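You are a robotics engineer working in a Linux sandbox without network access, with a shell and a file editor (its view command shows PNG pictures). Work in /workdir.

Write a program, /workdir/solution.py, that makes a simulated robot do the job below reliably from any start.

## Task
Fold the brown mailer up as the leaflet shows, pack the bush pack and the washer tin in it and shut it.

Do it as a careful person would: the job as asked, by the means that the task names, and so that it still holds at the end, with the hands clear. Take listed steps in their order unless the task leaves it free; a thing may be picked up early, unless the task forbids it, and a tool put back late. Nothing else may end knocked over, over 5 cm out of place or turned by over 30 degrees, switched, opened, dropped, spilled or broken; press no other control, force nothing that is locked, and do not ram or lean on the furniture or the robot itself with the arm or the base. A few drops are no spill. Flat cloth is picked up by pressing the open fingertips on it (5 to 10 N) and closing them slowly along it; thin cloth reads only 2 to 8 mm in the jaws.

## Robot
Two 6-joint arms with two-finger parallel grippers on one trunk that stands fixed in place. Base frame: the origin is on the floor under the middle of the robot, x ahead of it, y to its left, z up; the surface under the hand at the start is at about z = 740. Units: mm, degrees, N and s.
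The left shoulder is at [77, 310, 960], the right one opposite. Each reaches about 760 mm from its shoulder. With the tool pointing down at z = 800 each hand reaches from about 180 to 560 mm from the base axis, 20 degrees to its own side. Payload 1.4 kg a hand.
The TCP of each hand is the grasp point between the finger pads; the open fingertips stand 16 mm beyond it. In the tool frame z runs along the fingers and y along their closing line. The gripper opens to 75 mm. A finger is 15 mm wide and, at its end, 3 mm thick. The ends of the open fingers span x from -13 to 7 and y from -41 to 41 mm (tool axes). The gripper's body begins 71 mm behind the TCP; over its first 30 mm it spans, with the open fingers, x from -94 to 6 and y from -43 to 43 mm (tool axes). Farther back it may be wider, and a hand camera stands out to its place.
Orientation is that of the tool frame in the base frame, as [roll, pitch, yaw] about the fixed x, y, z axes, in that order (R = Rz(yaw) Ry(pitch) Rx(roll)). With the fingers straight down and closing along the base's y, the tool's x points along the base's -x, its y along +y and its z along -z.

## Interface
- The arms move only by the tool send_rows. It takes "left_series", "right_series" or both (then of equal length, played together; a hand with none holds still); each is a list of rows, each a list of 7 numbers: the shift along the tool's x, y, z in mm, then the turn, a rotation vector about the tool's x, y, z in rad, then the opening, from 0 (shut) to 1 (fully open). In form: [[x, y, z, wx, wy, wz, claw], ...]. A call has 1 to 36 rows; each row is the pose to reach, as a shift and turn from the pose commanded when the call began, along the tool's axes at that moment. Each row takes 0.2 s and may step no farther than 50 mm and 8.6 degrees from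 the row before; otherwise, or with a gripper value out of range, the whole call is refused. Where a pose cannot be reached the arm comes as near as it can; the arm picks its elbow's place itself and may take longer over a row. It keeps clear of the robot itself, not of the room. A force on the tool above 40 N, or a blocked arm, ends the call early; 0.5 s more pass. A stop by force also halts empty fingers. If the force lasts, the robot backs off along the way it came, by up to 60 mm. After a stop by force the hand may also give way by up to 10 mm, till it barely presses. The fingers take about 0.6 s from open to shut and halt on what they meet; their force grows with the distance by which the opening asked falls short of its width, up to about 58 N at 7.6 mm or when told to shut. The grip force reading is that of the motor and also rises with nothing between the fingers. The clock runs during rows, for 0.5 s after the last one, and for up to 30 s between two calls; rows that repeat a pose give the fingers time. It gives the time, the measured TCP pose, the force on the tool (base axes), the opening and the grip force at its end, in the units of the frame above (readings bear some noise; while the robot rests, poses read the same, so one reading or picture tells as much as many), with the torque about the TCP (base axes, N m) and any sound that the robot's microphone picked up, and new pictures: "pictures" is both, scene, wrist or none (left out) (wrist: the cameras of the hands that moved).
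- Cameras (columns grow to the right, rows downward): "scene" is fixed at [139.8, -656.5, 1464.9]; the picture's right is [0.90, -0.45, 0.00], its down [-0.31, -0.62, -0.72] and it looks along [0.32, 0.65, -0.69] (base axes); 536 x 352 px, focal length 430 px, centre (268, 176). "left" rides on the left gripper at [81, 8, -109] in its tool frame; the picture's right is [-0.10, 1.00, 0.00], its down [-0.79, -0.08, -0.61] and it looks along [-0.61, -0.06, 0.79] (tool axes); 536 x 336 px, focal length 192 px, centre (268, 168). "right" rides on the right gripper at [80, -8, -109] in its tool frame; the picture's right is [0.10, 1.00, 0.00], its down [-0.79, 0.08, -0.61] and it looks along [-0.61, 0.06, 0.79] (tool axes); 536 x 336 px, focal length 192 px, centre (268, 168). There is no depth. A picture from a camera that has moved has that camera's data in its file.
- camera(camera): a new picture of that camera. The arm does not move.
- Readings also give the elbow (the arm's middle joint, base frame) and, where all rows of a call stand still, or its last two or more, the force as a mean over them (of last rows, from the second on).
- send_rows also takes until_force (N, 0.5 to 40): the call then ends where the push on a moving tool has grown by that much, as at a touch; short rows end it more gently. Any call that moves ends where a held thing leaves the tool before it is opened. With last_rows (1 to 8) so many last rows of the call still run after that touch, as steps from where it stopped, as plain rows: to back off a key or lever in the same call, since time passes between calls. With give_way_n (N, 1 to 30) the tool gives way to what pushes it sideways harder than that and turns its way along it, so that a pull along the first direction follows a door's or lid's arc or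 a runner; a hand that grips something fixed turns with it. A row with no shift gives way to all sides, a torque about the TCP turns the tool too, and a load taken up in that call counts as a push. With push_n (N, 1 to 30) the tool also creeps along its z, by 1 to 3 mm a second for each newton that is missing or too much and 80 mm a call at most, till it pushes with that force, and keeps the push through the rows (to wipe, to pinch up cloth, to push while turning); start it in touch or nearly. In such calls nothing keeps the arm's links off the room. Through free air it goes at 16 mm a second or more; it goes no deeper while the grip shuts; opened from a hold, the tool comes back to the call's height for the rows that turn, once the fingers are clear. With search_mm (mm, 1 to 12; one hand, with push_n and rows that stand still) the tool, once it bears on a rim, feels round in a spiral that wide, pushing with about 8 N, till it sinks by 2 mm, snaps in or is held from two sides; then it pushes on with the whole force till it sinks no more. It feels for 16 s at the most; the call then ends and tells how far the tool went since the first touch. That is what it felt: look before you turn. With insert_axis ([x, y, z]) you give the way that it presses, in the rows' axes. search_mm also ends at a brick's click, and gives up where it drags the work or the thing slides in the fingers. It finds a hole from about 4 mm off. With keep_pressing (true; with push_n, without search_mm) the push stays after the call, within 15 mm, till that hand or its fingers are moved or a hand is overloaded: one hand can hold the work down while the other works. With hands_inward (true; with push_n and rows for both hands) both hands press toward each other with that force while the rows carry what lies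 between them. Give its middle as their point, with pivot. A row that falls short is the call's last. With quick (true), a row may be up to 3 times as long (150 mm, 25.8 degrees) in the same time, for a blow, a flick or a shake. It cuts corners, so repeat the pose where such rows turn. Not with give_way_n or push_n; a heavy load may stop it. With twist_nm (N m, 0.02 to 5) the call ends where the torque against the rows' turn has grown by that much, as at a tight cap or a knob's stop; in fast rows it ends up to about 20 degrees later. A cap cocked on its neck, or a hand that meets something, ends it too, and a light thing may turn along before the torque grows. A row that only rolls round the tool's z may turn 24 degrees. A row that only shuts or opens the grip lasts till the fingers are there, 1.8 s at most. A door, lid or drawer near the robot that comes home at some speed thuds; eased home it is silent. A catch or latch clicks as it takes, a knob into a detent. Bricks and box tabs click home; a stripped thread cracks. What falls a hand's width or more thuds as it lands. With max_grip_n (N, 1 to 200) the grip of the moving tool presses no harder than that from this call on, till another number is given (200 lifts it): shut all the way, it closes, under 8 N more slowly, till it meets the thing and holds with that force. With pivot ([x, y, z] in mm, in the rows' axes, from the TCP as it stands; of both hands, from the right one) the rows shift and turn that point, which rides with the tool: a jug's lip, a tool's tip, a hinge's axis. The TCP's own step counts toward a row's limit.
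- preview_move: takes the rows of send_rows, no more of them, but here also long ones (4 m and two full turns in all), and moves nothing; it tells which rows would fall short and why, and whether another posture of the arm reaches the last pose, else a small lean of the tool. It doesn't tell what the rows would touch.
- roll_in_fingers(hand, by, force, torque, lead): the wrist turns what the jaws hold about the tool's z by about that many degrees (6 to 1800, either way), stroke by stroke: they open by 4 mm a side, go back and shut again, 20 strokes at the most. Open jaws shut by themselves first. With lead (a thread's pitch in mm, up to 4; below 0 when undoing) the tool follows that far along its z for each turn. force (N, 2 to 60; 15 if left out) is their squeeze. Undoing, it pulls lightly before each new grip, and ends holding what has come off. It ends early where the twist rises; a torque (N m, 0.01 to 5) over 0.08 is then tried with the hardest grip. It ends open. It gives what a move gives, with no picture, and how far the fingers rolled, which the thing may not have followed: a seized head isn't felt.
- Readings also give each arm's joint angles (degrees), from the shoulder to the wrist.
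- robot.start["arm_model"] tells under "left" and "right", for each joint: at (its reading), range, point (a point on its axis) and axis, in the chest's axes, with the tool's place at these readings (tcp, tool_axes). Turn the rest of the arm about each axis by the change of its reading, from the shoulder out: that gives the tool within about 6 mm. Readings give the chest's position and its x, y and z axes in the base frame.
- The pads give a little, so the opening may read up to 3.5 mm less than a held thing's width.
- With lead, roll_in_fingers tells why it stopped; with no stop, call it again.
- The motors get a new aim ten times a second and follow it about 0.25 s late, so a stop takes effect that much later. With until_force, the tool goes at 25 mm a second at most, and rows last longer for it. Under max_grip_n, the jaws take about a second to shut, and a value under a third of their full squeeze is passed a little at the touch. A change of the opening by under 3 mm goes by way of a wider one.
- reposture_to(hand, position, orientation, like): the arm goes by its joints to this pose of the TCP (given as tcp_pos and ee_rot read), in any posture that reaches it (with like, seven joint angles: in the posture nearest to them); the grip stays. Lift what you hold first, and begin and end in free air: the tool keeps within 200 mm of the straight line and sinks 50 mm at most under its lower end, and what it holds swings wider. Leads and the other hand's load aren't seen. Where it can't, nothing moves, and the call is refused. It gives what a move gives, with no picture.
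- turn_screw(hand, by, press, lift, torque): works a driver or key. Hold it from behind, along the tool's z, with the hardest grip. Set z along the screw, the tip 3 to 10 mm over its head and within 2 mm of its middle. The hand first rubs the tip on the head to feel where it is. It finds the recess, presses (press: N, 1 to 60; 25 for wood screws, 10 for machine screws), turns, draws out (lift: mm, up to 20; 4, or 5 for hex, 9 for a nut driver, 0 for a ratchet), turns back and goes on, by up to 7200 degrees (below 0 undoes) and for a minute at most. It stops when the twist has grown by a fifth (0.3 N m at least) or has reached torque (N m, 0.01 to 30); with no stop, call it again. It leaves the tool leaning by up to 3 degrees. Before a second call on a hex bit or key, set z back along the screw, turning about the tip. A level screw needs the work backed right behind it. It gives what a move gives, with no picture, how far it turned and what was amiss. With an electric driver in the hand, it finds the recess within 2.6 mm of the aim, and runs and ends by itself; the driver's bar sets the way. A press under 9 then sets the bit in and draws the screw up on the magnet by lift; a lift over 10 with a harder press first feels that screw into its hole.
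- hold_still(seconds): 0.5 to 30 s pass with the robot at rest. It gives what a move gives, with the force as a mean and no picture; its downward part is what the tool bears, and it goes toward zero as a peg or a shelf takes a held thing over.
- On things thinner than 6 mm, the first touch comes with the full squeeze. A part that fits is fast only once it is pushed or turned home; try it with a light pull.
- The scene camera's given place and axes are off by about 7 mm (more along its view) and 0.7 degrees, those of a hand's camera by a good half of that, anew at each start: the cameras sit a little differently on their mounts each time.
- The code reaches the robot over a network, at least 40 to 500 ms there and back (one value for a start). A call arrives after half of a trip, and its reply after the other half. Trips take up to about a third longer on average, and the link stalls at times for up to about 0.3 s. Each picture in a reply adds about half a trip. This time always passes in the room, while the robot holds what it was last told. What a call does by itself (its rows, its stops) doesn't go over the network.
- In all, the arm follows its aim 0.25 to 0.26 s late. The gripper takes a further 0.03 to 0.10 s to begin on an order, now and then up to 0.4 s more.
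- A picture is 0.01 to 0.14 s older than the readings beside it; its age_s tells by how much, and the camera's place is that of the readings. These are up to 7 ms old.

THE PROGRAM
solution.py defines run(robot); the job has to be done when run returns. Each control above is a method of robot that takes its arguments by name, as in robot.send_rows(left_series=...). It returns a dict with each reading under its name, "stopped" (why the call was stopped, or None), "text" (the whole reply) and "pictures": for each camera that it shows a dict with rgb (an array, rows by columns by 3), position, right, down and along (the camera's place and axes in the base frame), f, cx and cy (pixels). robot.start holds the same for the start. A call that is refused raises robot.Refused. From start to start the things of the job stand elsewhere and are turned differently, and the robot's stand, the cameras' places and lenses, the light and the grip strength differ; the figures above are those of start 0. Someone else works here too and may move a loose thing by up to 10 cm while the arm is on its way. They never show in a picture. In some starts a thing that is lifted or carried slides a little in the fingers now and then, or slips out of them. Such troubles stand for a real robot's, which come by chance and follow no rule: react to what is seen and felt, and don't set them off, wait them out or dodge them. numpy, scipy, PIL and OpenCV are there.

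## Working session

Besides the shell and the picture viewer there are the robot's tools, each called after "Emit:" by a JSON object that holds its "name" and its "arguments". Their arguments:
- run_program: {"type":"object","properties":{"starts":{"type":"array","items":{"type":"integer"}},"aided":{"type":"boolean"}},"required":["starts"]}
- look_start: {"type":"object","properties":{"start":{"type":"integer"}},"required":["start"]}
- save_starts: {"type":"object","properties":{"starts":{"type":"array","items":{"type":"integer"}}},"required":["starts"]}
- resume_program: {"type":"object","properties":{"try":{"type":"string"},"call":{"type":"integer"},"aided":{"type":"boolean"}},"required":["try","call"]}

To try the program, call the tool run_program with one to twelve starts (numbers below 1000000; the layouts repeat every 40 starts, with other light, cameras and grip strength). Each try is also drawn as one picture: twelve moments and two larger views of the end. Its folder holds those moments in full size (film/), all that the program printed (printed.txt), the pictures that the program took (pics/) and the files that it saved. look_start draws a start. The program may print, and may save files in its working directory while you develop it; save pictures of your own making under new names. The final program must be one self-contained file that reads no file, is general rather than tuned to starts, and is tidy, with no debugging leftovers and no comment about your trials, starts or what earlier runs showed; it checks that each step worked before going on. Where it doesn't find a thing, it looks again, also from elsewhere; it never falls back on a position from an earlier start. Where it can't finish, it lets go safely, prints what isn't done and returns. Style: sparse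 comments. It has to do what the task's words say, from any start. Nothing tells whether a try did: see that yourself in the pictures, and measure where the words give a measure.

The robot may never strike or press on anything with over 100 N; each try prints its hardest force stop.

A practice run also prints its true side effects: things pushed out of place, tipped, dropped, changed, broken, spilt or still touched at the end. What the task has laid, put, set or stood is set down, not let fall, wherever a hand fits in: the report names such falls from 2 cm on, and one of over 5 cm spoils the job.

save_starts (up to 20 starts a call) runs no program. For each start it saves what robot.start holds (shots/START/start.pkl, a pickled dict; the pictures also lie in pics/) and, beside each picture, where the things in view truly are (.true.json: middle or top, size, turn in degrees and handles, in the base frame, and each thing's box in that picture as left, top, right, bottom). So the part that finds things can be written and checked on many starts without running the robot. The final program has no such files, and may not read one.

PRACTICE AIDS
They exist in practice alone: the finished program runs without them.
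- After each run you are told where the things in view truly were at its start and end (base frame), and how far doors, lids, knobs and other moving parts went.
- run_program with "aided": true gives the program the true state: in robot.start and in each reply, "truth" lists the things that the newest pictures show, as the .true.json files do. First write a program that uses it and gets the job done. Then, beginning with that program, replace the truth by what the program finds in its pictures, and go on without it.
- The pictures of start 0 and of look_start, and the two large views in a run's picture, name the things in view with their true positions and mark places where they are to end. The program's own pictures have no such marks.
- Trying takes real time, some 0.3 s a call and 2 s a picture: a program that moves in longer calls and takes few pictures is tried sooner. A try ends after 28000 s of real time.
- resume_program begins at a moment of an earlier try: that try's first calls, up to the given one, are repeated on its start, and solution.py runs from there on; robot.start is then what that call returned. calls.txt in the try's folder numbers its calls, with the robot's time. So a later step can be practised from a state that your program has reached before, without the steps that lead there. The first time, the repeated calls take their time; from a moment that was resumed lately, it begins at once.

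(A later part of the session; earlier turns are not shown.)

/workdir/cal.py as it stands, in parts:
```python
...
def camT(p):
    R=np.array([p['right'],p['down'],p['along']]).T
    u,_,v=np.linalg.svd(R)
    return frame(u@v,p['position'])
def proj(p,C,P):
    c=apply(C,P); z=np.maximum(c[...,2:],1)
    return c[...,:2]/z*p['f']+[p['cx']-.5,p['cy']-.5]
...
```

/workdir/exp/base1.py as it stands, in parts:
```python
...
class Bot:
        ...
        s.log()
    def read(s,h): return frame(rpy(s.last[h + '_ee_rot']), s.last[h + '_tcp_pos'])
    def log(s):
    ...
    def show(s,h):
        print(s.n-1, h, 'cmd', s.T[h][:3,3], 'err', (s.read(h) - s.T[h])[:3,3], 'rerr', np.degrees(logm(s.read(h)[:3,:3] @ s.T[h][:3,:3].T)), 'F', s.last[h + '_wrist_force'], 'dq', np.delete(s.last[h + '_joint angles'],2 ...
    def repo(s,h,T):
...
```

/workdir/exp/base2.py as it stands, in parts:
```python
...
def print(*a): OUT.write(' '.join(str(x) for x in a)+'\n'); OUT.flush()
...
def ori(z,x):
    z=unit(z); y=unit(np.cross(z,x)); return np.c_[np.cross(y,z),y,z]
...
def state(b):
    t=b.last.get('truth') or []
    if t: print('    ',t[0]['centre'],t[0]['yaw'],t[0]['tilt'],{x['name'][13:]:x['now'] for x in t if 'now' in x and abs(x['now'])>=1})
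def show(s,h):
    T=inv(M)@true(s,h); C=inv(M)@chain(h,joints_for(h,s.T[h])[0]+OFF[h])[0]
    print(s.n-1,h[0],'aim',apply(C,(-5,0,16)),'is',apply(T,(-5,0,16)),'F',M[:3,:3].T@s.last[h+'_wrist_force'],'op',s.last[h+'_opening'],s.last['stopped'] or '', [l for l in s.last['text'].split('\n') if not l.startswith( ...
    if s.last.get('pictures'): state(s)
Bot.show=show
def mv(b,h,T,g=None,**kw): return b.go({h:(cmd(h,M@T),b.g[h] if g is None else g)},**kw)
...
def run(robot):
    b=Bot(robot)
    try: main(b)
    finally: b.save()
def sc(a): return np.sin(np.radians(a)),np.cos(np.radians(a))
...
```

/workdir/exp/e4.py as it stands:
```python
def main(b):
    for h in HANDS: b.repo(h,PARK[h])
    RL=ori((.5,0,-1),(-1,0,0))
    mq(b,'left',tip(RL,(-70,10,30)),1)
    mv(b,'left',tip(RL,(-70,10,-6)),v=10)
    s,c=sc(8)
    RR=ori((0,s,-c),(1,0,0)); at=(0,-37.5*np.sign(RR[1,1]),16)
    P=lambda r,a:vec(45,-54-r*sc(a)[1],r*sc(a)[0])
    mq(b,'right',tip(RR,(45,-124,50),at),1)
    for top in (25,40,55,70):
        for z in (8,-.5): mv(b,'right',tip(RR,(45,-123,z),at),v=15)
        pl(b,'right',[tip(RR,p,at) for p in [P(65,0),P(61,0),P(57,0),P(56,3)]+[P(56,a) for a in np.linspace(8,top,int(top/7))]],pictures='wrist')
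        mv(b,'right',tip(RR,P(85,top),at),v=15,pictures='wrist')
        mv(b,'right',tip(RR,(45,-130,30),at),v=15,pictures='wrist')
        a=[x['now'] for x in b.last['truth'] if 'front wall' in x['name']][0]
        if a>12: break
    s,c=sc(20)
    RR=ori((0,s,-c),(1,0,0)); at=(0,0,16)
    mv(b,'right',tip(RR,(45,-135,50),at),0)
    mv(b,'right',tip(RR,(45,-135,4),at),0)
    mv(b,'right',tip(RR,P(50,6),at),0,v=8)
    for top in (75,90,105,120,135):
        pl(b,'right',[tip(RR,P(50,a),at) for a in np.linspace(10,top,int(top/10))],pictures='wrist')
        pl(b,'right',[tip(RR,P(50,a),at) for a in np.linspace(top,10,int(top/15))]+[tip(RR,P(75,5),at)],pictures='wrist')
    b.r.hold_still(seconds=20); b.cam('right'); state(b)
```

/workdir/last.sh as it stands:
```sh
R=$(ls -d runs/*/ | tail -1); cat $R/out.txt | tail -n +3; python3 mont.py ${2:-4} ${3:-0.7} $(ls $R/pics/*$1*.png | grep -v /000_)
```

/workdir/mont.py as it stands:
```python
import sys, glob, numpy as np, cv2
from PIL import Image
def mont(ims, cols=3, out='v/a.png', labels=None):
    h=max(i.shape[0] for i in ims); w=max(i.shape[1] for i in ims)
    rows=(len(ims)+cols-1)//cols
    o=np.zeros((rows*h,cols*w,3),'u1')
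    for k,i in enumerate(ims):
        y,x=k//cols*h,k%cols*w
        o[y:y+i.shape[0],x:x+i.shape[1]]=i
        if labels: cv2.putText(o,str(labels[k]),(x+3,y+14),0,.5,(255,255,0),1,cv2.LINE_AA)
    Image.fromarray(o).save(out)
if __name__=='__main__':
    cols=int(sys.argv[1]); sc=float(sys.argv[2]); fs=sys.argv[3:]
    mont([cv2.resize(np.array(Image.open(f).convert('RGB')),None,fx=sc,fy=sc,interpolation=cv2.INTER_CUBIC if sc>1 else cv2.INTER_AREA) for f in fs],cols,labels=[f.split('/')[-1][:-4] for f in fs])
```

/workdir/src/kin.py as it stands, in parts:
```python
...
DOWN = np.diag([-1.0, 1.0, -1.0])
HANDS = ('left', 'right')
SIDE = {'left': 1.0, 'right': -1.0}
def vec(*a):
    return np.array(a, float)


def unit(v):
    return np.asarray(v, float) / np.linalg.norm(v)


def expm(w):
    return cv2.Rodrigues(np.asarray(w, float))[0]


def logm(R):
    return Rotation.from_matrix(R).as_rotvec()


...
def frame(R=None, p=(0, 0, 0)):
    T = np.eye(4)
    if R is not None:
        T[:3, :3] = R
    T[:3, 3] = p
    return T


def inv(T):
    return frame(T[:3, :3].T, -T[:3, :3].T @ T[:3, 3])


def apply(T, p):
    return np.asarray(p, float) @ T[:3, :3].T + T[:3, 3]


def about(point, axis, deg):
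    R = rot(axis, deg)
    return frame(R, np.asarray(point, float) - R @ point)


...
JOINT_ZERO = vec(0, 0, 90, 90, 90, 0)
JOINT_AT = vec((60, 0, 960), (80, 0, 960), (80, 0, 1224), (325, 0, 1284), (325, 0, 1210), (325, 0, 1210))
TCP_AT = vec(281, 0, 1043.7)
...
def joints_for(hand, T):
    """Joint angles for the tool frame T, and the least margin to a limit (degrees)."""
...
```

```bash
cd /workdir; sh last.sh right 6 0.5
```

```text
3 l aim [-70.  10.  30.] is [-70.2   9.6  29.1] F [0.6 0.9 0.4] op 74.9  
4 l aim [-70.  10.  -6.] is [-68.7   8.6   3.4] F [-5.  -4.3 29.3] op 74.9  
5 r aim [ 40.  -86.9  55.2] is [ 40.7 -89.5  55.4] F [ 5.6 -2.4  2.2] op 74.9  
6 r aim [ 45.2 -84.5  52.9] is [ 45.2 -84.5  52.9] F [ 4.6 -5.7 10.8] op 74.9 stopped in row 3 (right hand): the force on the tool passed its limit at 51 N (the readings are from after the stop) (hand on the other arm); the commanded pose is now the measured one ['stops so far: 1, the hardest at 51 N', 'stopped in row 3 (right hand): the force on the tool passed its limit at 51 N (the readings are from after the stop) (hand on the other arm); the commanded pose is now the measured one']
7 r aim [ 49.8 -79.1  51.6] is [ 49.8 -79.1  51.6] F [ 6.2 -4.4  9. ] op 74.9 stopped in row 3 (right hand): the force on the tool passed its limit at 48 N (the readings are from after the stop) (hand on the other arm); the commanded pose is now the measured one ['stops so far: 2, the hardest at 51 N', 'stopped in row 3 (right hand): the force on the tool passed its limit at 48 N (the readings are from after the stop) (hand on the other arm); the commanded pose is now the measured one']
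8 r aim [ 51.3 -74.7  51. ] is [ 51.3 -74.7  51. ] F [ 6.  -4.7  7.8] op 74.9 stopped in row 2 (right hand): the force on the tool passed its limit at 50 N (the readings are from after the stop) (hand on the other arm); the commanded pose is now the measured one ['stops so far: 3, the hardest at 51 N', 'stopped in row 2 (right hand): the force on the tool passed its limit at 50 N (the readings are from after the stop) (hand on the other arm); the commanded pose is now the measured one']
     [372.0, 52.0, 741.0] -91.0 0 {}
9 r aim [ 40.  -93.9  41.1] is [ 45.8 -82.7  47.4] F [ 8.5 -3.4 15.1] op 74.9  ['stops so far: 3, the hardest at 51 N']
     [372.0, 52.0, 741.0] -91.0 0 {}
10 r aim [ 40.  -92.9  35.2] is [ 45.9 -82.5  46.2] F [ 8.4 -4.5 24.2] op 74.9  ['stops so far: 3, the hardest at 51 N']
     [372.0, 52.0, 741.0] -91.0 0 {}
11 r aim [ 51.1 -74.9  47.4] is [ 51.1 -74.9  47.4] F [ 6.3 -5.4  9.7] op 74.9 stopped in row 2 (right hand): the force on the tool passed its limit at 50 N (the readings are from after the stop) (hand on the other arm); the commanded pose is now the measured one ['stops so far: 4, the hardest at 51 N', 'stopped in row 2 (right hand): the force on the tool passed its limit at 50 N (the readings are from after the stop) (hand on the other arm); the commanded pose is now the measured one']
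12 r aim [ 54.4 -70.2  45.7] is [ 54.4 -70.2  45.7] F [ 6.1 -3.6  9.8] op 74.9 stopped in row 3 (right hand): the force on the tool passed its limit at 50 N (the readings are from after the stop) (hand on the other arm); the commanded pose is now the measured one ['stops so far: 5, the hardest at 51 N', 'stopped in row 3 (right hand): the force on the tool passed its limit at 50 N (the readings are from after the stop) (hand on the other arm); the commanded pose is now the measured one']
```

View /workdir/v/a.png

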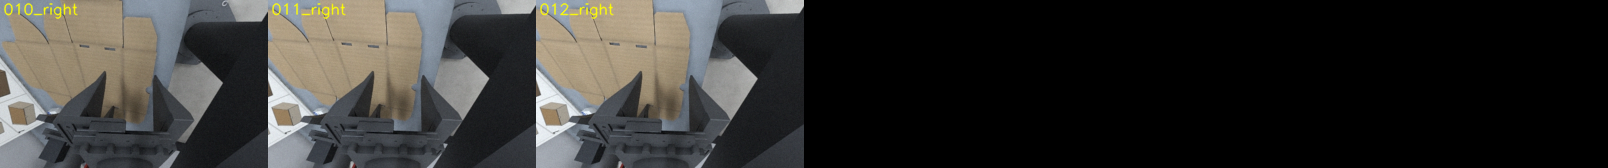

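```bash
cd /workdir; python3 - <<'EOF'
s=open('exp/e4.py').read()
s=s.replace("RL=ori((.5,0,-1),(-1,0,0))","RL=ori((.15,0,-1),(-1,0,0))").replace("(-70,10,","(20,100,").replace("(45,","(25,")
open('exp/e4.py','w').write(s)
s=open('exp/base2.py').read()
s=s.replace("'chest','time'))","'chest','time','stop'))").replace("    if s.last.get('pictures'): state(s)","    if s.last.get('pictures'): state(s)\n    if s.last['stopped']: raise StopIteration").replace("    finally:","    except StopIteration: pass\n    finally:")
open('exp/base2.py','w').write(s)
EOF
cat src/kin.py exp/base1.py exp/base2.py exp/e4.py > solution.py
```

```text
(no output)
```

Emit:
{"name": "run_program", "arguments": {"starts": [19], "aided": true}}

```text
start 19: the program crashed; ended at 14 s after 8 calls; force stops 0; side effects: mailer back is still touched; mailer lid is still touched; picture: runs/009_start19/film.png
truly, at the start (base frame, mm): brown mailer middle [364.0, 47.0, 741.0], turned -93.0 degrees; bush pack middle [583.0, 243.0, 750.0], turned -69.0 degrees; brown mailer inside top [368.0, 47.0, 743.0], turned -93.0 degrees; washer tin middle [488.0, -148.0, 749.0], turned -103.0 degrees; sealing sleeve middle [369.0, 570.0, 749.0], turned -90.0 degrees; blanking slide middle [441.0, 615.0, 799.0], turned -90.0 degrees; sealing sleeve middle [373.0, 510.0, 749.0], turned -90.0 degrees; sealing sleeve middle [373.0, 630.0, 749.0], turned -90.0 degrees; test nipple middle [442.0, 530.0, 766.0], turned -90.0 degrees; blanking slide middle [489.0, 615.0, 799.0], turned -90.0 degrees; test nipple middle [490.0, 530.0, 766.0], turned -90.0 degrees; nipple holder middle [490.0, 530.0, 750.0], turned -90.0 degrees; slide holder middle [490.0, 615.0, 755.0], turned -90.0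 degrees; blanking slide middle [537.0, 615.0, 799.0], turned -90.0 degrees; test nipple middle [538.0, 530.0, 766.0], turned -90.0 degrees; clamp bar middle [330.0, 860.0, 746.0], turned -90.0 degrees
truly, at the end (base frame, mm): brown mailer middle [364.0, 47.0, 742.0], turned -93.0 degrees; bush pack middle [583.0, 243.0, 750.0], turned -69.0 degrees; brown mailer inside top [368.0, 47.0, 743.0], turned -93.0 degrees; washer tin middle [488.0, -148.0, 749.0], turned -103.0 degrees; brown mailer back wall middle [451.0, 42.0, 741.0], turned to 0.0 degrees (shut 90.0, open 0.0); brown mailer lid middle [535.0, 37.0, 741.0], turned to 0.0 degrees (shut 90.0, open 0.0); brown mailer right back ear middle [443.0, -66.0, 741.0], turned to 0.0 degrees (shut 90.0, open 0.0); brown mailer right lid wing middle [530.0, -63.0, 741.0], turned to 0.0 degrees (shut 90.0, open 0.0); brown mailer left back ear middle [455.0, 151.0, 742.0], turned to 0.0 degrees (shut 90.0, open 0.0); brown mailer right inner wall middle [354.0, -145.0, 742.0], turned to -0.0 degrees (shut 90.0, open 0.0); brown mailer left lid wing middle [541.0, 138.0, 741.0], turned to 0.0 degrees (shut 90.0, open 0.0); brown mailer right wall top middle [355.0, -110.0, 742.0], turned to -0.0 degrees (shut 90.0, open 0.0); brown mailer right outer wall middle [357.0, -74.0, 742.0], turned to 0.0 degrees (shut 90.0, open 0.0); brown mailer tuck flap middle [616.0, 33.0, 741.0], turned to -0.0 degrees (shut 90.0, open 0.0); brown mailer left outer wall middle [371.0, 168.0, 742.0], turned to 0.0 degrees (shut 90.0, open 0.0); brown mailer right front ear middle [273.0, -57.0, 742.0], turned to -0.0 degrees (shut 90.0, open 0.0)
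truly, parts that move: brown mailer left inner wall turns from 90 (shut) to 0 (open) degrees: 0 at the start, 0 to 0 on the way, 0 at the end; brown mailer back wall turns from 90 (shut) to 0 (open) degrees: -0 at the start, -0 to -0 on the way, 0 at the end; brown mailer lid turns from 90 (shut) to 0 (open) degrees: -0 at the start, -0 to -0 on the way, 0 at the end; brown mailer right back ear turns from 90 (shut) to 0 (open) degrees: 0 at the start, 0 to 0 on the way, 0 at the end; brown mailer right lid wing turns from 90 (shut) to 0 (open) degrees: 0 at the start, 0 to 0 on the way, 0 at the end; brown mailer left back ear turns from 90 (shut) to 0 (open) degrees: 0 at the start, 0 to 0 on the way, 0 at the end; brown mailer left lid wing turns from 90 (shut) to 0 (open) degrees: 0 at the start, 0 to 0 on the way, 0 at the end; brown mailer right outer wall turns from 90 (shut) to 0 (open) degrees: -0 at the start, -0 to -0 on the way, 0 at the end
Traceback (most recent call last):
  File "solution.py", line 176, in run
    try: main(b)
         ~~~~^^^
  File "solution.py", line 196, in main
    pl(b,'right',[tip(RR,p,at) for p in [P(65,0),P(61,0),P(57,0),P(56,3)]+[P(56,a) for a in np.linspace(8,top,int(top/7))]],pictures='wrist')
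    ~~^^^^^^^^^^^^^^^^^^^^^^^^^^^^^^^^^^^^^^^^^^^^^^^^^^^^^^^^^^^^^^^^^^^^^^^^^^^^^^^^^^^^^^^^^^^^^^^^^^^^^^^^^^^^^^^^^^^^^^^^^^^^^^^^^^^^^^^
  File "solution.py", line 173, in pl
    def pl(b,h,Ts,g=None,**kw): return b.play({h:[(cmd(h,M@T),b.g[h] if g is None else g) for T in Ts]},**kw)
                                       ~~~~~~^^^^^^^^^^^^^^^^^^^^^^^^^^^^^^^^^^^^^^^^^^^^^^^^^^^^^^^^^^^^^^^^
  File "solution.py", line 124, in play
    s.last = s.r.send_rows(**a, **(kw if i+36>=n else {k:v for k,v in kw.items() if k!='pictures'}))
             ~~~~~~~~~~~~~^^^^^^^^^^^^^^^^^^^^^^^^^^^^^^^^^^^^^^^^^^^^^^^^^^^^^^^^^^^^^^^^^^^^^^^^^^
Refused: row 1 steps farther than a row can; nothing moved
```

```bash
cd /workdir; sh last.sh right 6 0.5
```

```text
3 l aim [ 20. 100.  30.] is [ 16.6 100.4  31.8] F [-3.4 -6.5 -0.1] op 74.9  
4 l aim [ 20. 100.  -6.] is [ 18.8 100.3   4.5] F [ 2.8  3.3 15.3] op 74.9  
5 r aim [180.3  30.9 112.8] is [180.3  30.9 112.8] F [ 2.8 -1.6 -0.3] op 74.9  ['right hand out of reach, approached as far as the arm can: row 15 (row 15: the arm would meet the other arm; short by 8.0 mm and 1.0 degrees)', 'the right forearm leant on something, up to 5 N']
6 r aim [180.2  30.8 112.9] is [180.2  30.8 112.9] F [ 3.  -1.7  2.1] op 74.9  ['right hand out of reach, approached as far as the arm can: row 1 (row 1: the arm would meet the other arm; short by 15.0 mm and 2.0 degrees)']
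7 r aim [180.2  30.8 112.9] is [180.2  30.8 112.9] F [ 3.7 -3.   0.7] op 74.9  ['right hand out of reach, approached as far as the arm can: row 1 (row 1: the arm would meet the other arm; short by 15.0 mm and 2.0 degrees)']Traceback (most recent call last):
  File "/workdir/mont.py", line 14, in <module>
    mont([cv2.resize(np.array(Image.open(f).convert('RGB')),None,fx=sc,fy=sc,interpolation=cv2.INTER_CUBIC if sc>1 else cv2.INTER_AREA) for f in fs],cols,labels=[f.split('/')[-1][:-4] for f in fs])
    ~~~~^^^^^^^^^^^^^^^^^^^^^^^^^^^^^^^^^^^^^^^^^^^^^^^^^^^^^^^^^^^^^^^^^^^^^^^^^^^^^^^^^^^^^^^^^^^^^^^^^^^^^^^^^^^^^^^^^^^^^^^^^^^^^^^^^^^^^^^^^^^^^^^^^^^^^^^^^^^^^^^^^^^^^^^^^^^^^^^^^^^^^^^^^^^^^
  File "/workdir/mont.py", line 4, in mont
    h=max(i.shape[0] for i in ims); w=max(i.shape[1] for i in ims)
ValueError: max() iterable argument is empty
```

View /workdir/v/a.png

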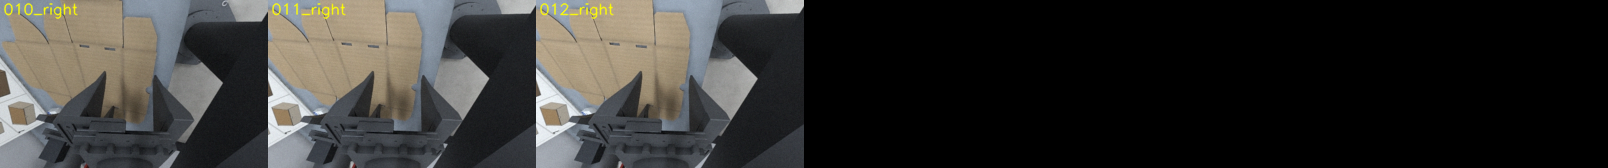

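```bash
cd /workdir; cat > geo.py <<'EOF'
import sys; sys.path.insert(0,'src')
from kin import *
def box(x,y,z): return vec(*[(a,b,c) for a in x for b in y for c in z])
def cyl(a,b,r,n=12):
    a,b=vec(*a),vec(*b); d=unit(b-a); u=unit(np.cross(d,[.3,.5,.81])); v=np.cross(d,u)
    ring=np.array([r*(np.cos(t)*u+np.sin(t)*v) for t in np.arange(n)*2*np.pi/n])
    return np.vstack([a+ring,b+ring])
def links(h,q):
    s=SIDE[h]; T=frame(p=(0,300*s,0)); o=[]
    for p,a,d in zip(JOINT_AT,(-s*Z,Y,Y,Y,s*X,s*Z),q-JOINT_ZERO):
        T=T@about(p,a,d); o.append(T)
    return o
FINGER=[vec((-6,0,16),(6.5,0,16),(-6,2.6,16),(6.5,2.6,16),(7.4,0,-14),(7.4,6.5,-14),(-31,0,-14),(-31,6.5,-14)),
        vec((7.4,0,-14),(7.4,6.5,-14),(-31,0,-14),(-31,6.5,-14),(7.4,2,-62),(7.4,24,-54),(7.4,24,-62),(-62,2,-48),(-62,20,-48),(-88,2,-62),(-88,24,-62)),
        box((-88,7),(-32,25),(-71,-62))]
HAND=[box((-94,6),(-45,45),(-93,-71)),cyl((-44,0,-93),(-44,0,-197),30),cyl((-20,0,-135),(75,0,-118),7,6),cyl((75,0,-103),(98,0,-133),20,6)]
ARM=[(1,cyl((80,0,960),(80,0,1224),34)),(2,cyl((80,-45,1224),(80,45,1224),40)),(2,cyl((110,0,1284),(325,0,1284),30)),(2,cyl((325,-35,1284),(325,35,1284),33)),
     (3,cyl((365,0,1210),(425,0,1210),33)),(3,np.vstack([box((330,365),(-35,35),(1270,1300)),box((365,395),(-33,33),(1215,1245))])),(4,cyl((345,0,1210),(365,0,1210),26))]
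def hulls(h,q,op):
    L=links(h,q); T=L[5]@frame(DOWN,TCP_AT)
    o=[apply(T,(f+[0,op/2,0])*[1,s,1]) for s in (1,-1) for f in FINGER]+[apply(T,p) for p in HAND]
    return o+[apply(L[k],p) for k,p in ARM]
PLATE=box((-100,110),(-390,390),(845,893))
if __name__=='__main__':
    from cal import *
    ims=[]
    for s in (0,12,25,23):
        d=pickle.load(open(f'shots/{s}/start.pkl','rb')); p=d['pictures']['scene']; C=inv(camT(p))
        im=cv2.resize((255*(p['rgb']/255)**.6).astype('u1'),None,fx=1.5,fy=1.5,interpolation=cv2.INTER_CUBIC)
        for h in HANDS:
            for P in hulls(h,np.delete(d[h+'_joint angles'],2),75)+[PLATE]:
                cv2.polylines(im,[cv2.convexHull((proj(p,C,P)*1.5).astype('i4'))],True,(255,0,0))
        ims.append(im)
    mont(ims,2)
EOF
python3 geo.py
```

```text
(no output)
```

View /workdir/v/a.png

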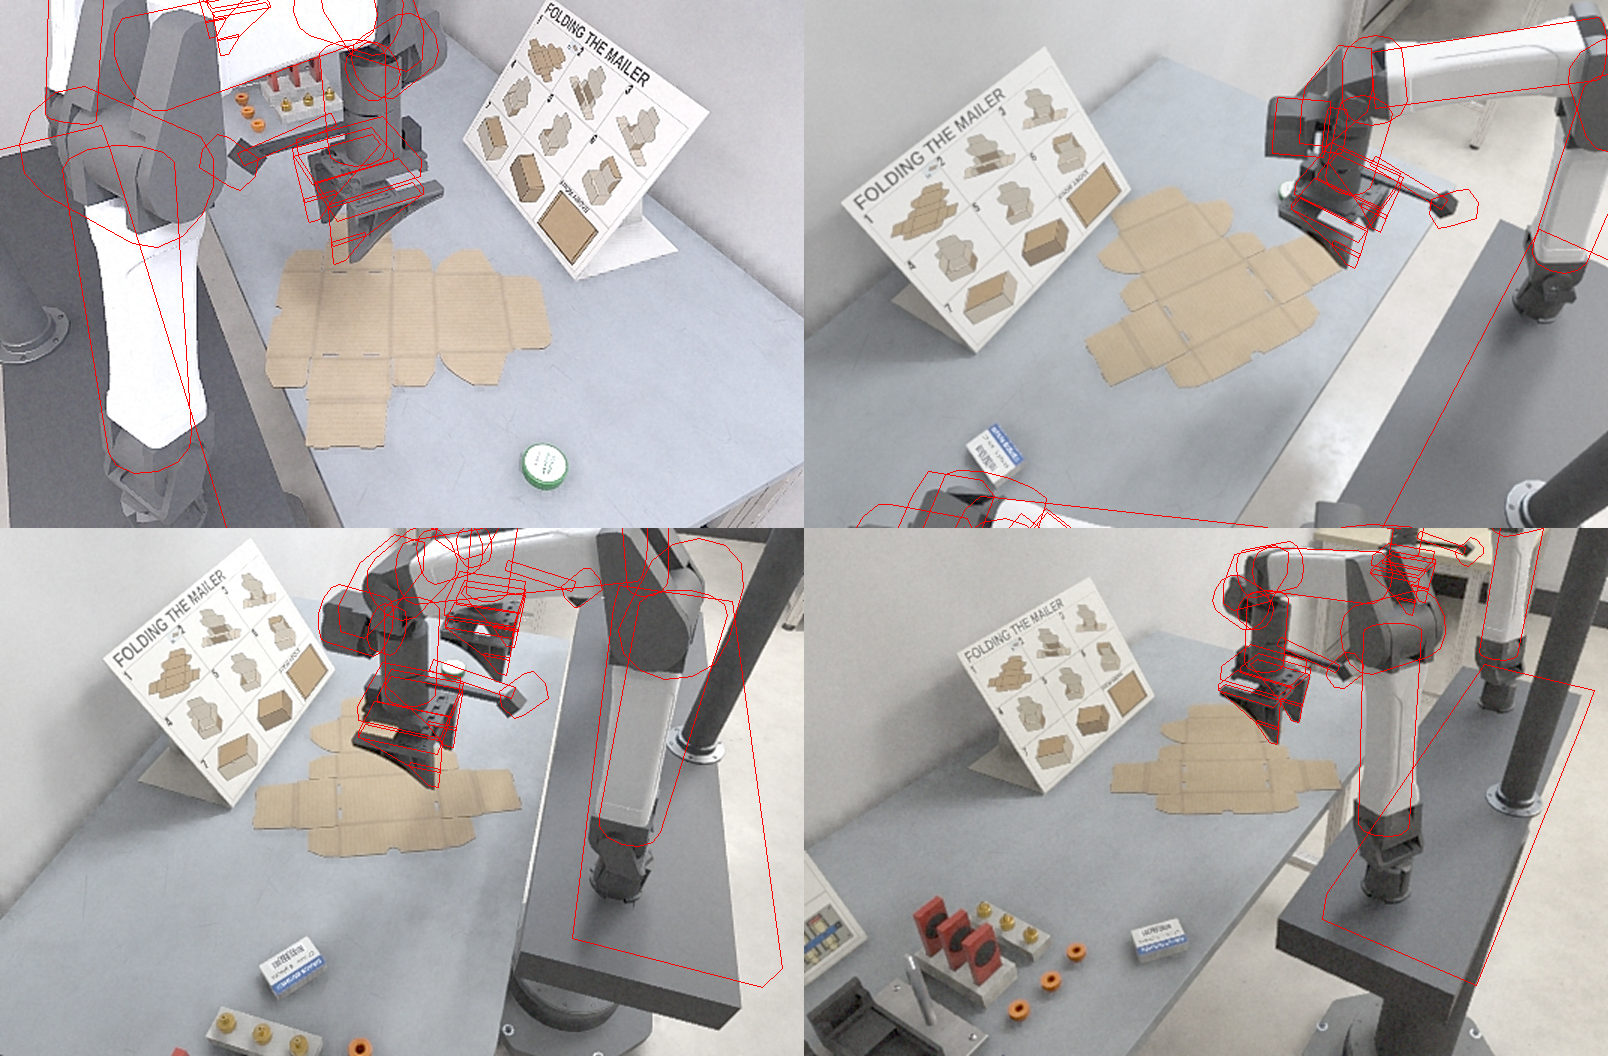

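```bash
cd /workdir; sed -i 's/PLATE=.*/PLATE=box((-60,150),(-430,430),(845,893))/; s/cyl((75,0,-103),(98,0,-133),20,6)/cyl((78,0,-106),(92,0,-125),18,6)/' geo.py
cat > dry.py <<'EOF'
# kinematic dry run of solution.py: joint margins and clearances
from geo import *
import pickle, json, runpy, mujoco
def rpy(a): return Rotation.from_euler('xyz', a, degrees=True).as_matrix()
NAMES='tip+ fin+ rack+ tip- fin- rack- plate motor stalk cam upper elbow fore j4 j5 bracket hub'.split()
def gjk(A,B):
    from scipy.optimize import nnls
    v=A.mean(0)-B.mean(0); S=[]
    for _ in range(30):
        w=A[(A@v).argmin()]-B[(B@v).argmax()]
        if S and v@v-v@w<1e-3*(v@v)+1e-6: break
        S.append(w); P=np.array(S); l=nnls(np.vstack([P.T,np.full(len(S),1e4)]),[0,0,0,1e4])[0]; l/=l.sum(); v=l@P; S=[s for s,k in zip(S,l) if k>1e-9]
        if v@v<1e-2: return 0.
    return np.linalg.norm(v)
def clear(HA,HB,na=NAMES,nb=NAMES,lim=60):
    best=(lim,'','')
    ca=[(a.mean(0),np.linalg.norm(a-a.mean(0),axis=1).max()) for a in HA]; cb=[(a.mean(0),np.linalg.norm(a-a.mean(0),axis=1).max()) for a in HB]
    for d,i,j in sorted((np.linalg.norm(a[0]-b[0])-a[1]-b[1],i,j) for i,a in enumerate(ca) for j,b in enumerate(cb)):
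        if d>best[0]: break
        best=min(best,(round(gjk(HA[i],HB[j])),na[i],nb[j]))
    return best
class Dry:
    Refused=ValueError
    def __init__(s,n):
        s.start=pickle.load(open(f'shots/{n}/start.pkl','rb')); s.start['truth']=[dict(name='brown mailer front wall',now=20,centre=0,yaw=0,tilt=0)]
        s.T={h:frame(rpy(s.start[h+'_ee_rot']),s.start[h+'_tcp_pos']) for h in HANDS}; s.g={h:1 for h in HANDS}; s.n=0
    def rep(s):
        r=dict(s.start,text='',pictures={}); s.n+=1
        for h in HANDS: r[h+'_tcp_pos']=s.T[h][:3,3]; r[h+'_ee_rot']=Rotation.from_matrix(s.T[h][:3,:3]).as_euler('xyz',degrees=True)
        return r
    def reposture_to(s,hand,position,orientation): s.T[hand]=frame(rpy(orientation),position); return s.rep()
    def camera(s,camera): return s.rep()
    def hold_still(s,seconds): return s.rep()
    def send_rows(s,**k):
        rows={h:k[h+'_series'] for h in HANDS if h+'_series' in k}; T0=dict(s.T); c=(99,);t=(99,); m=(99,)
        for i in range(len(next(iter(rows.values())))):
            for h in rows:
                r=rows[h][i]; N=T0[h]@frame(expm(r[3:6]),r[:3]); D=inv(s.T[h])@N
                assert np.linalg.norm(D[:3,3])<=50*(1+2*k.get('quick',0)) and np.linalg.norm(logm(D[:3,:3]))<=.15*(1+2*k.get('quick',0)),(s.n+1,i)
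                s.T[h]=N; s.g[h]=r[6]
            H={h:hulls(h,joints_for(h,s.T[h])[0],s.g[h]*75) for h in HANDS}
            c=min(c,clear(H['left'],H['right'],lim=30),*[clear(H[h][:10]+H[h][13:],[PLATE],NAMES[:10]+NAMES[13:],['trunk'],30) for h in rows])
            t=min(t,*[(round(P[:,2].min()-740),n) for h in rows for P,n in zip(H[h],NAMES) if n[:3] not in ('tip',)])
            m=min(m,*[(round(joints_for(h,s.T[h])[1]),h,joints_for(h,s.T[h])[0].round().tolist()) for h in rows])
        if c[0]<20 or t[0]<8 or m[0]<3: sys.stdout.write(f'{s.n+1} {c} {t} {m}\n')
        return s.rep()
if __name__=='__main__': runpy.run_path('solution.py')['run'](Dry(19))
EOF
python3 - <<'EOF'
s=open('exp/e4.py').read()
s=s.replace("RL=ori((.15,0,-1),(-1,0,0))","RL=ori((.7,0,-1),(-1,0,0))").replace("(20,100,","(-20,10,").replace("(25,","(35,")
s=s.replace("RR=ori((0,s,-c),(1,0,0)); at=(0,-37","RR=ori((-.7,s,-c),(1,0,0)); at=(6,-37").replace("RR=ori((0,s,-c),(1,0,0)); at=(0,0","RR=ori((-.7,s,-c),(1,0,0)); at=(6,0")
open('exp/e4.py','w').write(s)
EOF
cat src/kin.py exp/base1.py exp/base2.py exp/e4.py > solution.py; python3 dry.py; for g in osmesa egl; do MUJOCO_GL=$g python3 -c "
import mujoco; print(mujoco.__version__)
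m=mujoco.MjModel.from_xml_string('<mujoco><worldbody><geom size=\"1\"/></worldbody></mujoco>'); r=mujoco.Renderer(m); d=mujoco.MjData(m); mujoco.mj_forward(m,d); r.update_scene(d); print(r.render().shape)" 2>&1 | tail -2; done
```

```text
4 (30, '', '') (7, 'fin+') (46, 'left', [26.0, 33.0, 116.0, 17.0, 58.0, -58.0])
5 (18, 'fin-', 'fin-') (73, 'fin+') (17, 'right', [-35.0, 6.0, 102.0, 71.0, 89.0, -21.0])
6 (7, 'fin-', 'fin-') (31, 'fin+') (41, 'right', [53.0, 25.0, 134.0, -13.0, 76.0, -32.0])
7 (5, 'fin-', 'fin-') (22, 'fin+') (41, 'right', [53.0, 27.0, 134.0, -15.0, 76.0, -32.0])
8 (5, 'fin-', 'fin-') (23, 'fin+') (42, 'right', [52.0, 27.0, 133.0, -14.0, 76.0, -33.0])
9 (15, 'fin-', 'fin-') (63, 'fin+') (43, 'right', [53.0, 18.0, 132.0, -3.0, 76.0, -32.0])
10 (15, 'fin-', 'fin-') (53, 'fin+') (41, 'right', [54.0, 20.0, 134.0, -8.0, 77.0, -31.0])
11 (0, 'plate', 'trunk') (64, 'fin+') (32, 'right', [68.0, 14.0, 143.0, -16.0, 94.0, -27.0])
12 (0, 'motor', 'trunk') (23, 'fin+') (30, 'right', [68.0, 25.0, 145.0, -29.0, 94.0, -27.0])
13 (0, 'motor', 'trunk') (24, 'fin+') (31, 'right', [65.0, 26.0, 144.0, -28.0, 92.0, -29.0])
15 (0, 'motor', 'trunk') (26, 'fin+') (31, 'right', [67.0, 25.0, 144.0, -28.0, 93.0, -28.0])
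17 (0, 'motor', 'trunk') (26, 'fin+') (31, 'right', [67.0, 25.0, 144.0, -28.0, 93.0, -28.0])
18 (16, 'rack-', 'fin-') (28, 'fin+') (33, 'right', [61.0, 23.0, 142.0, -24.0, 90.0, -32.0])
19 (0, 'motor', 'trunk') (26, 'fin+') (31, 'right', [67.0, 25.0, 144.0, -28.0, 93.0, -28.0])
20 (13, 'fin-', 'fin-') (28, 'fin+') (33, 'right', [62.0, 23.0, 142.0, -24.0, 90.0, -32.0])
21 (0, 'motor', 'trunk') (26, 'fin+') (31, 'right', [67.0, 25.0, 144.0, -28.0, 93.0, -28.0])
22 (11, 'fin-', 'fin+') (28, 'fin+') (33, 'right', [62.0, 23.0, 142.0, -24.0, 90.0, -32.0])
23 (0, 'motor', 'trunk') (26, 'fin+') (31, 'right', [67.0, 25.0, 144.0, -28.0, 93.0, -28.0])
                                        ^^^^^^^^^^^^^^^^
AttributeError: 'NoneType' object has no attribute 'glGetError'
                         ^^^^^^^^^^^^^^^^^^^^^^^^^^^^^^
AttributeError: 'NoneType' object has no attribute 'eglQueryString'
```

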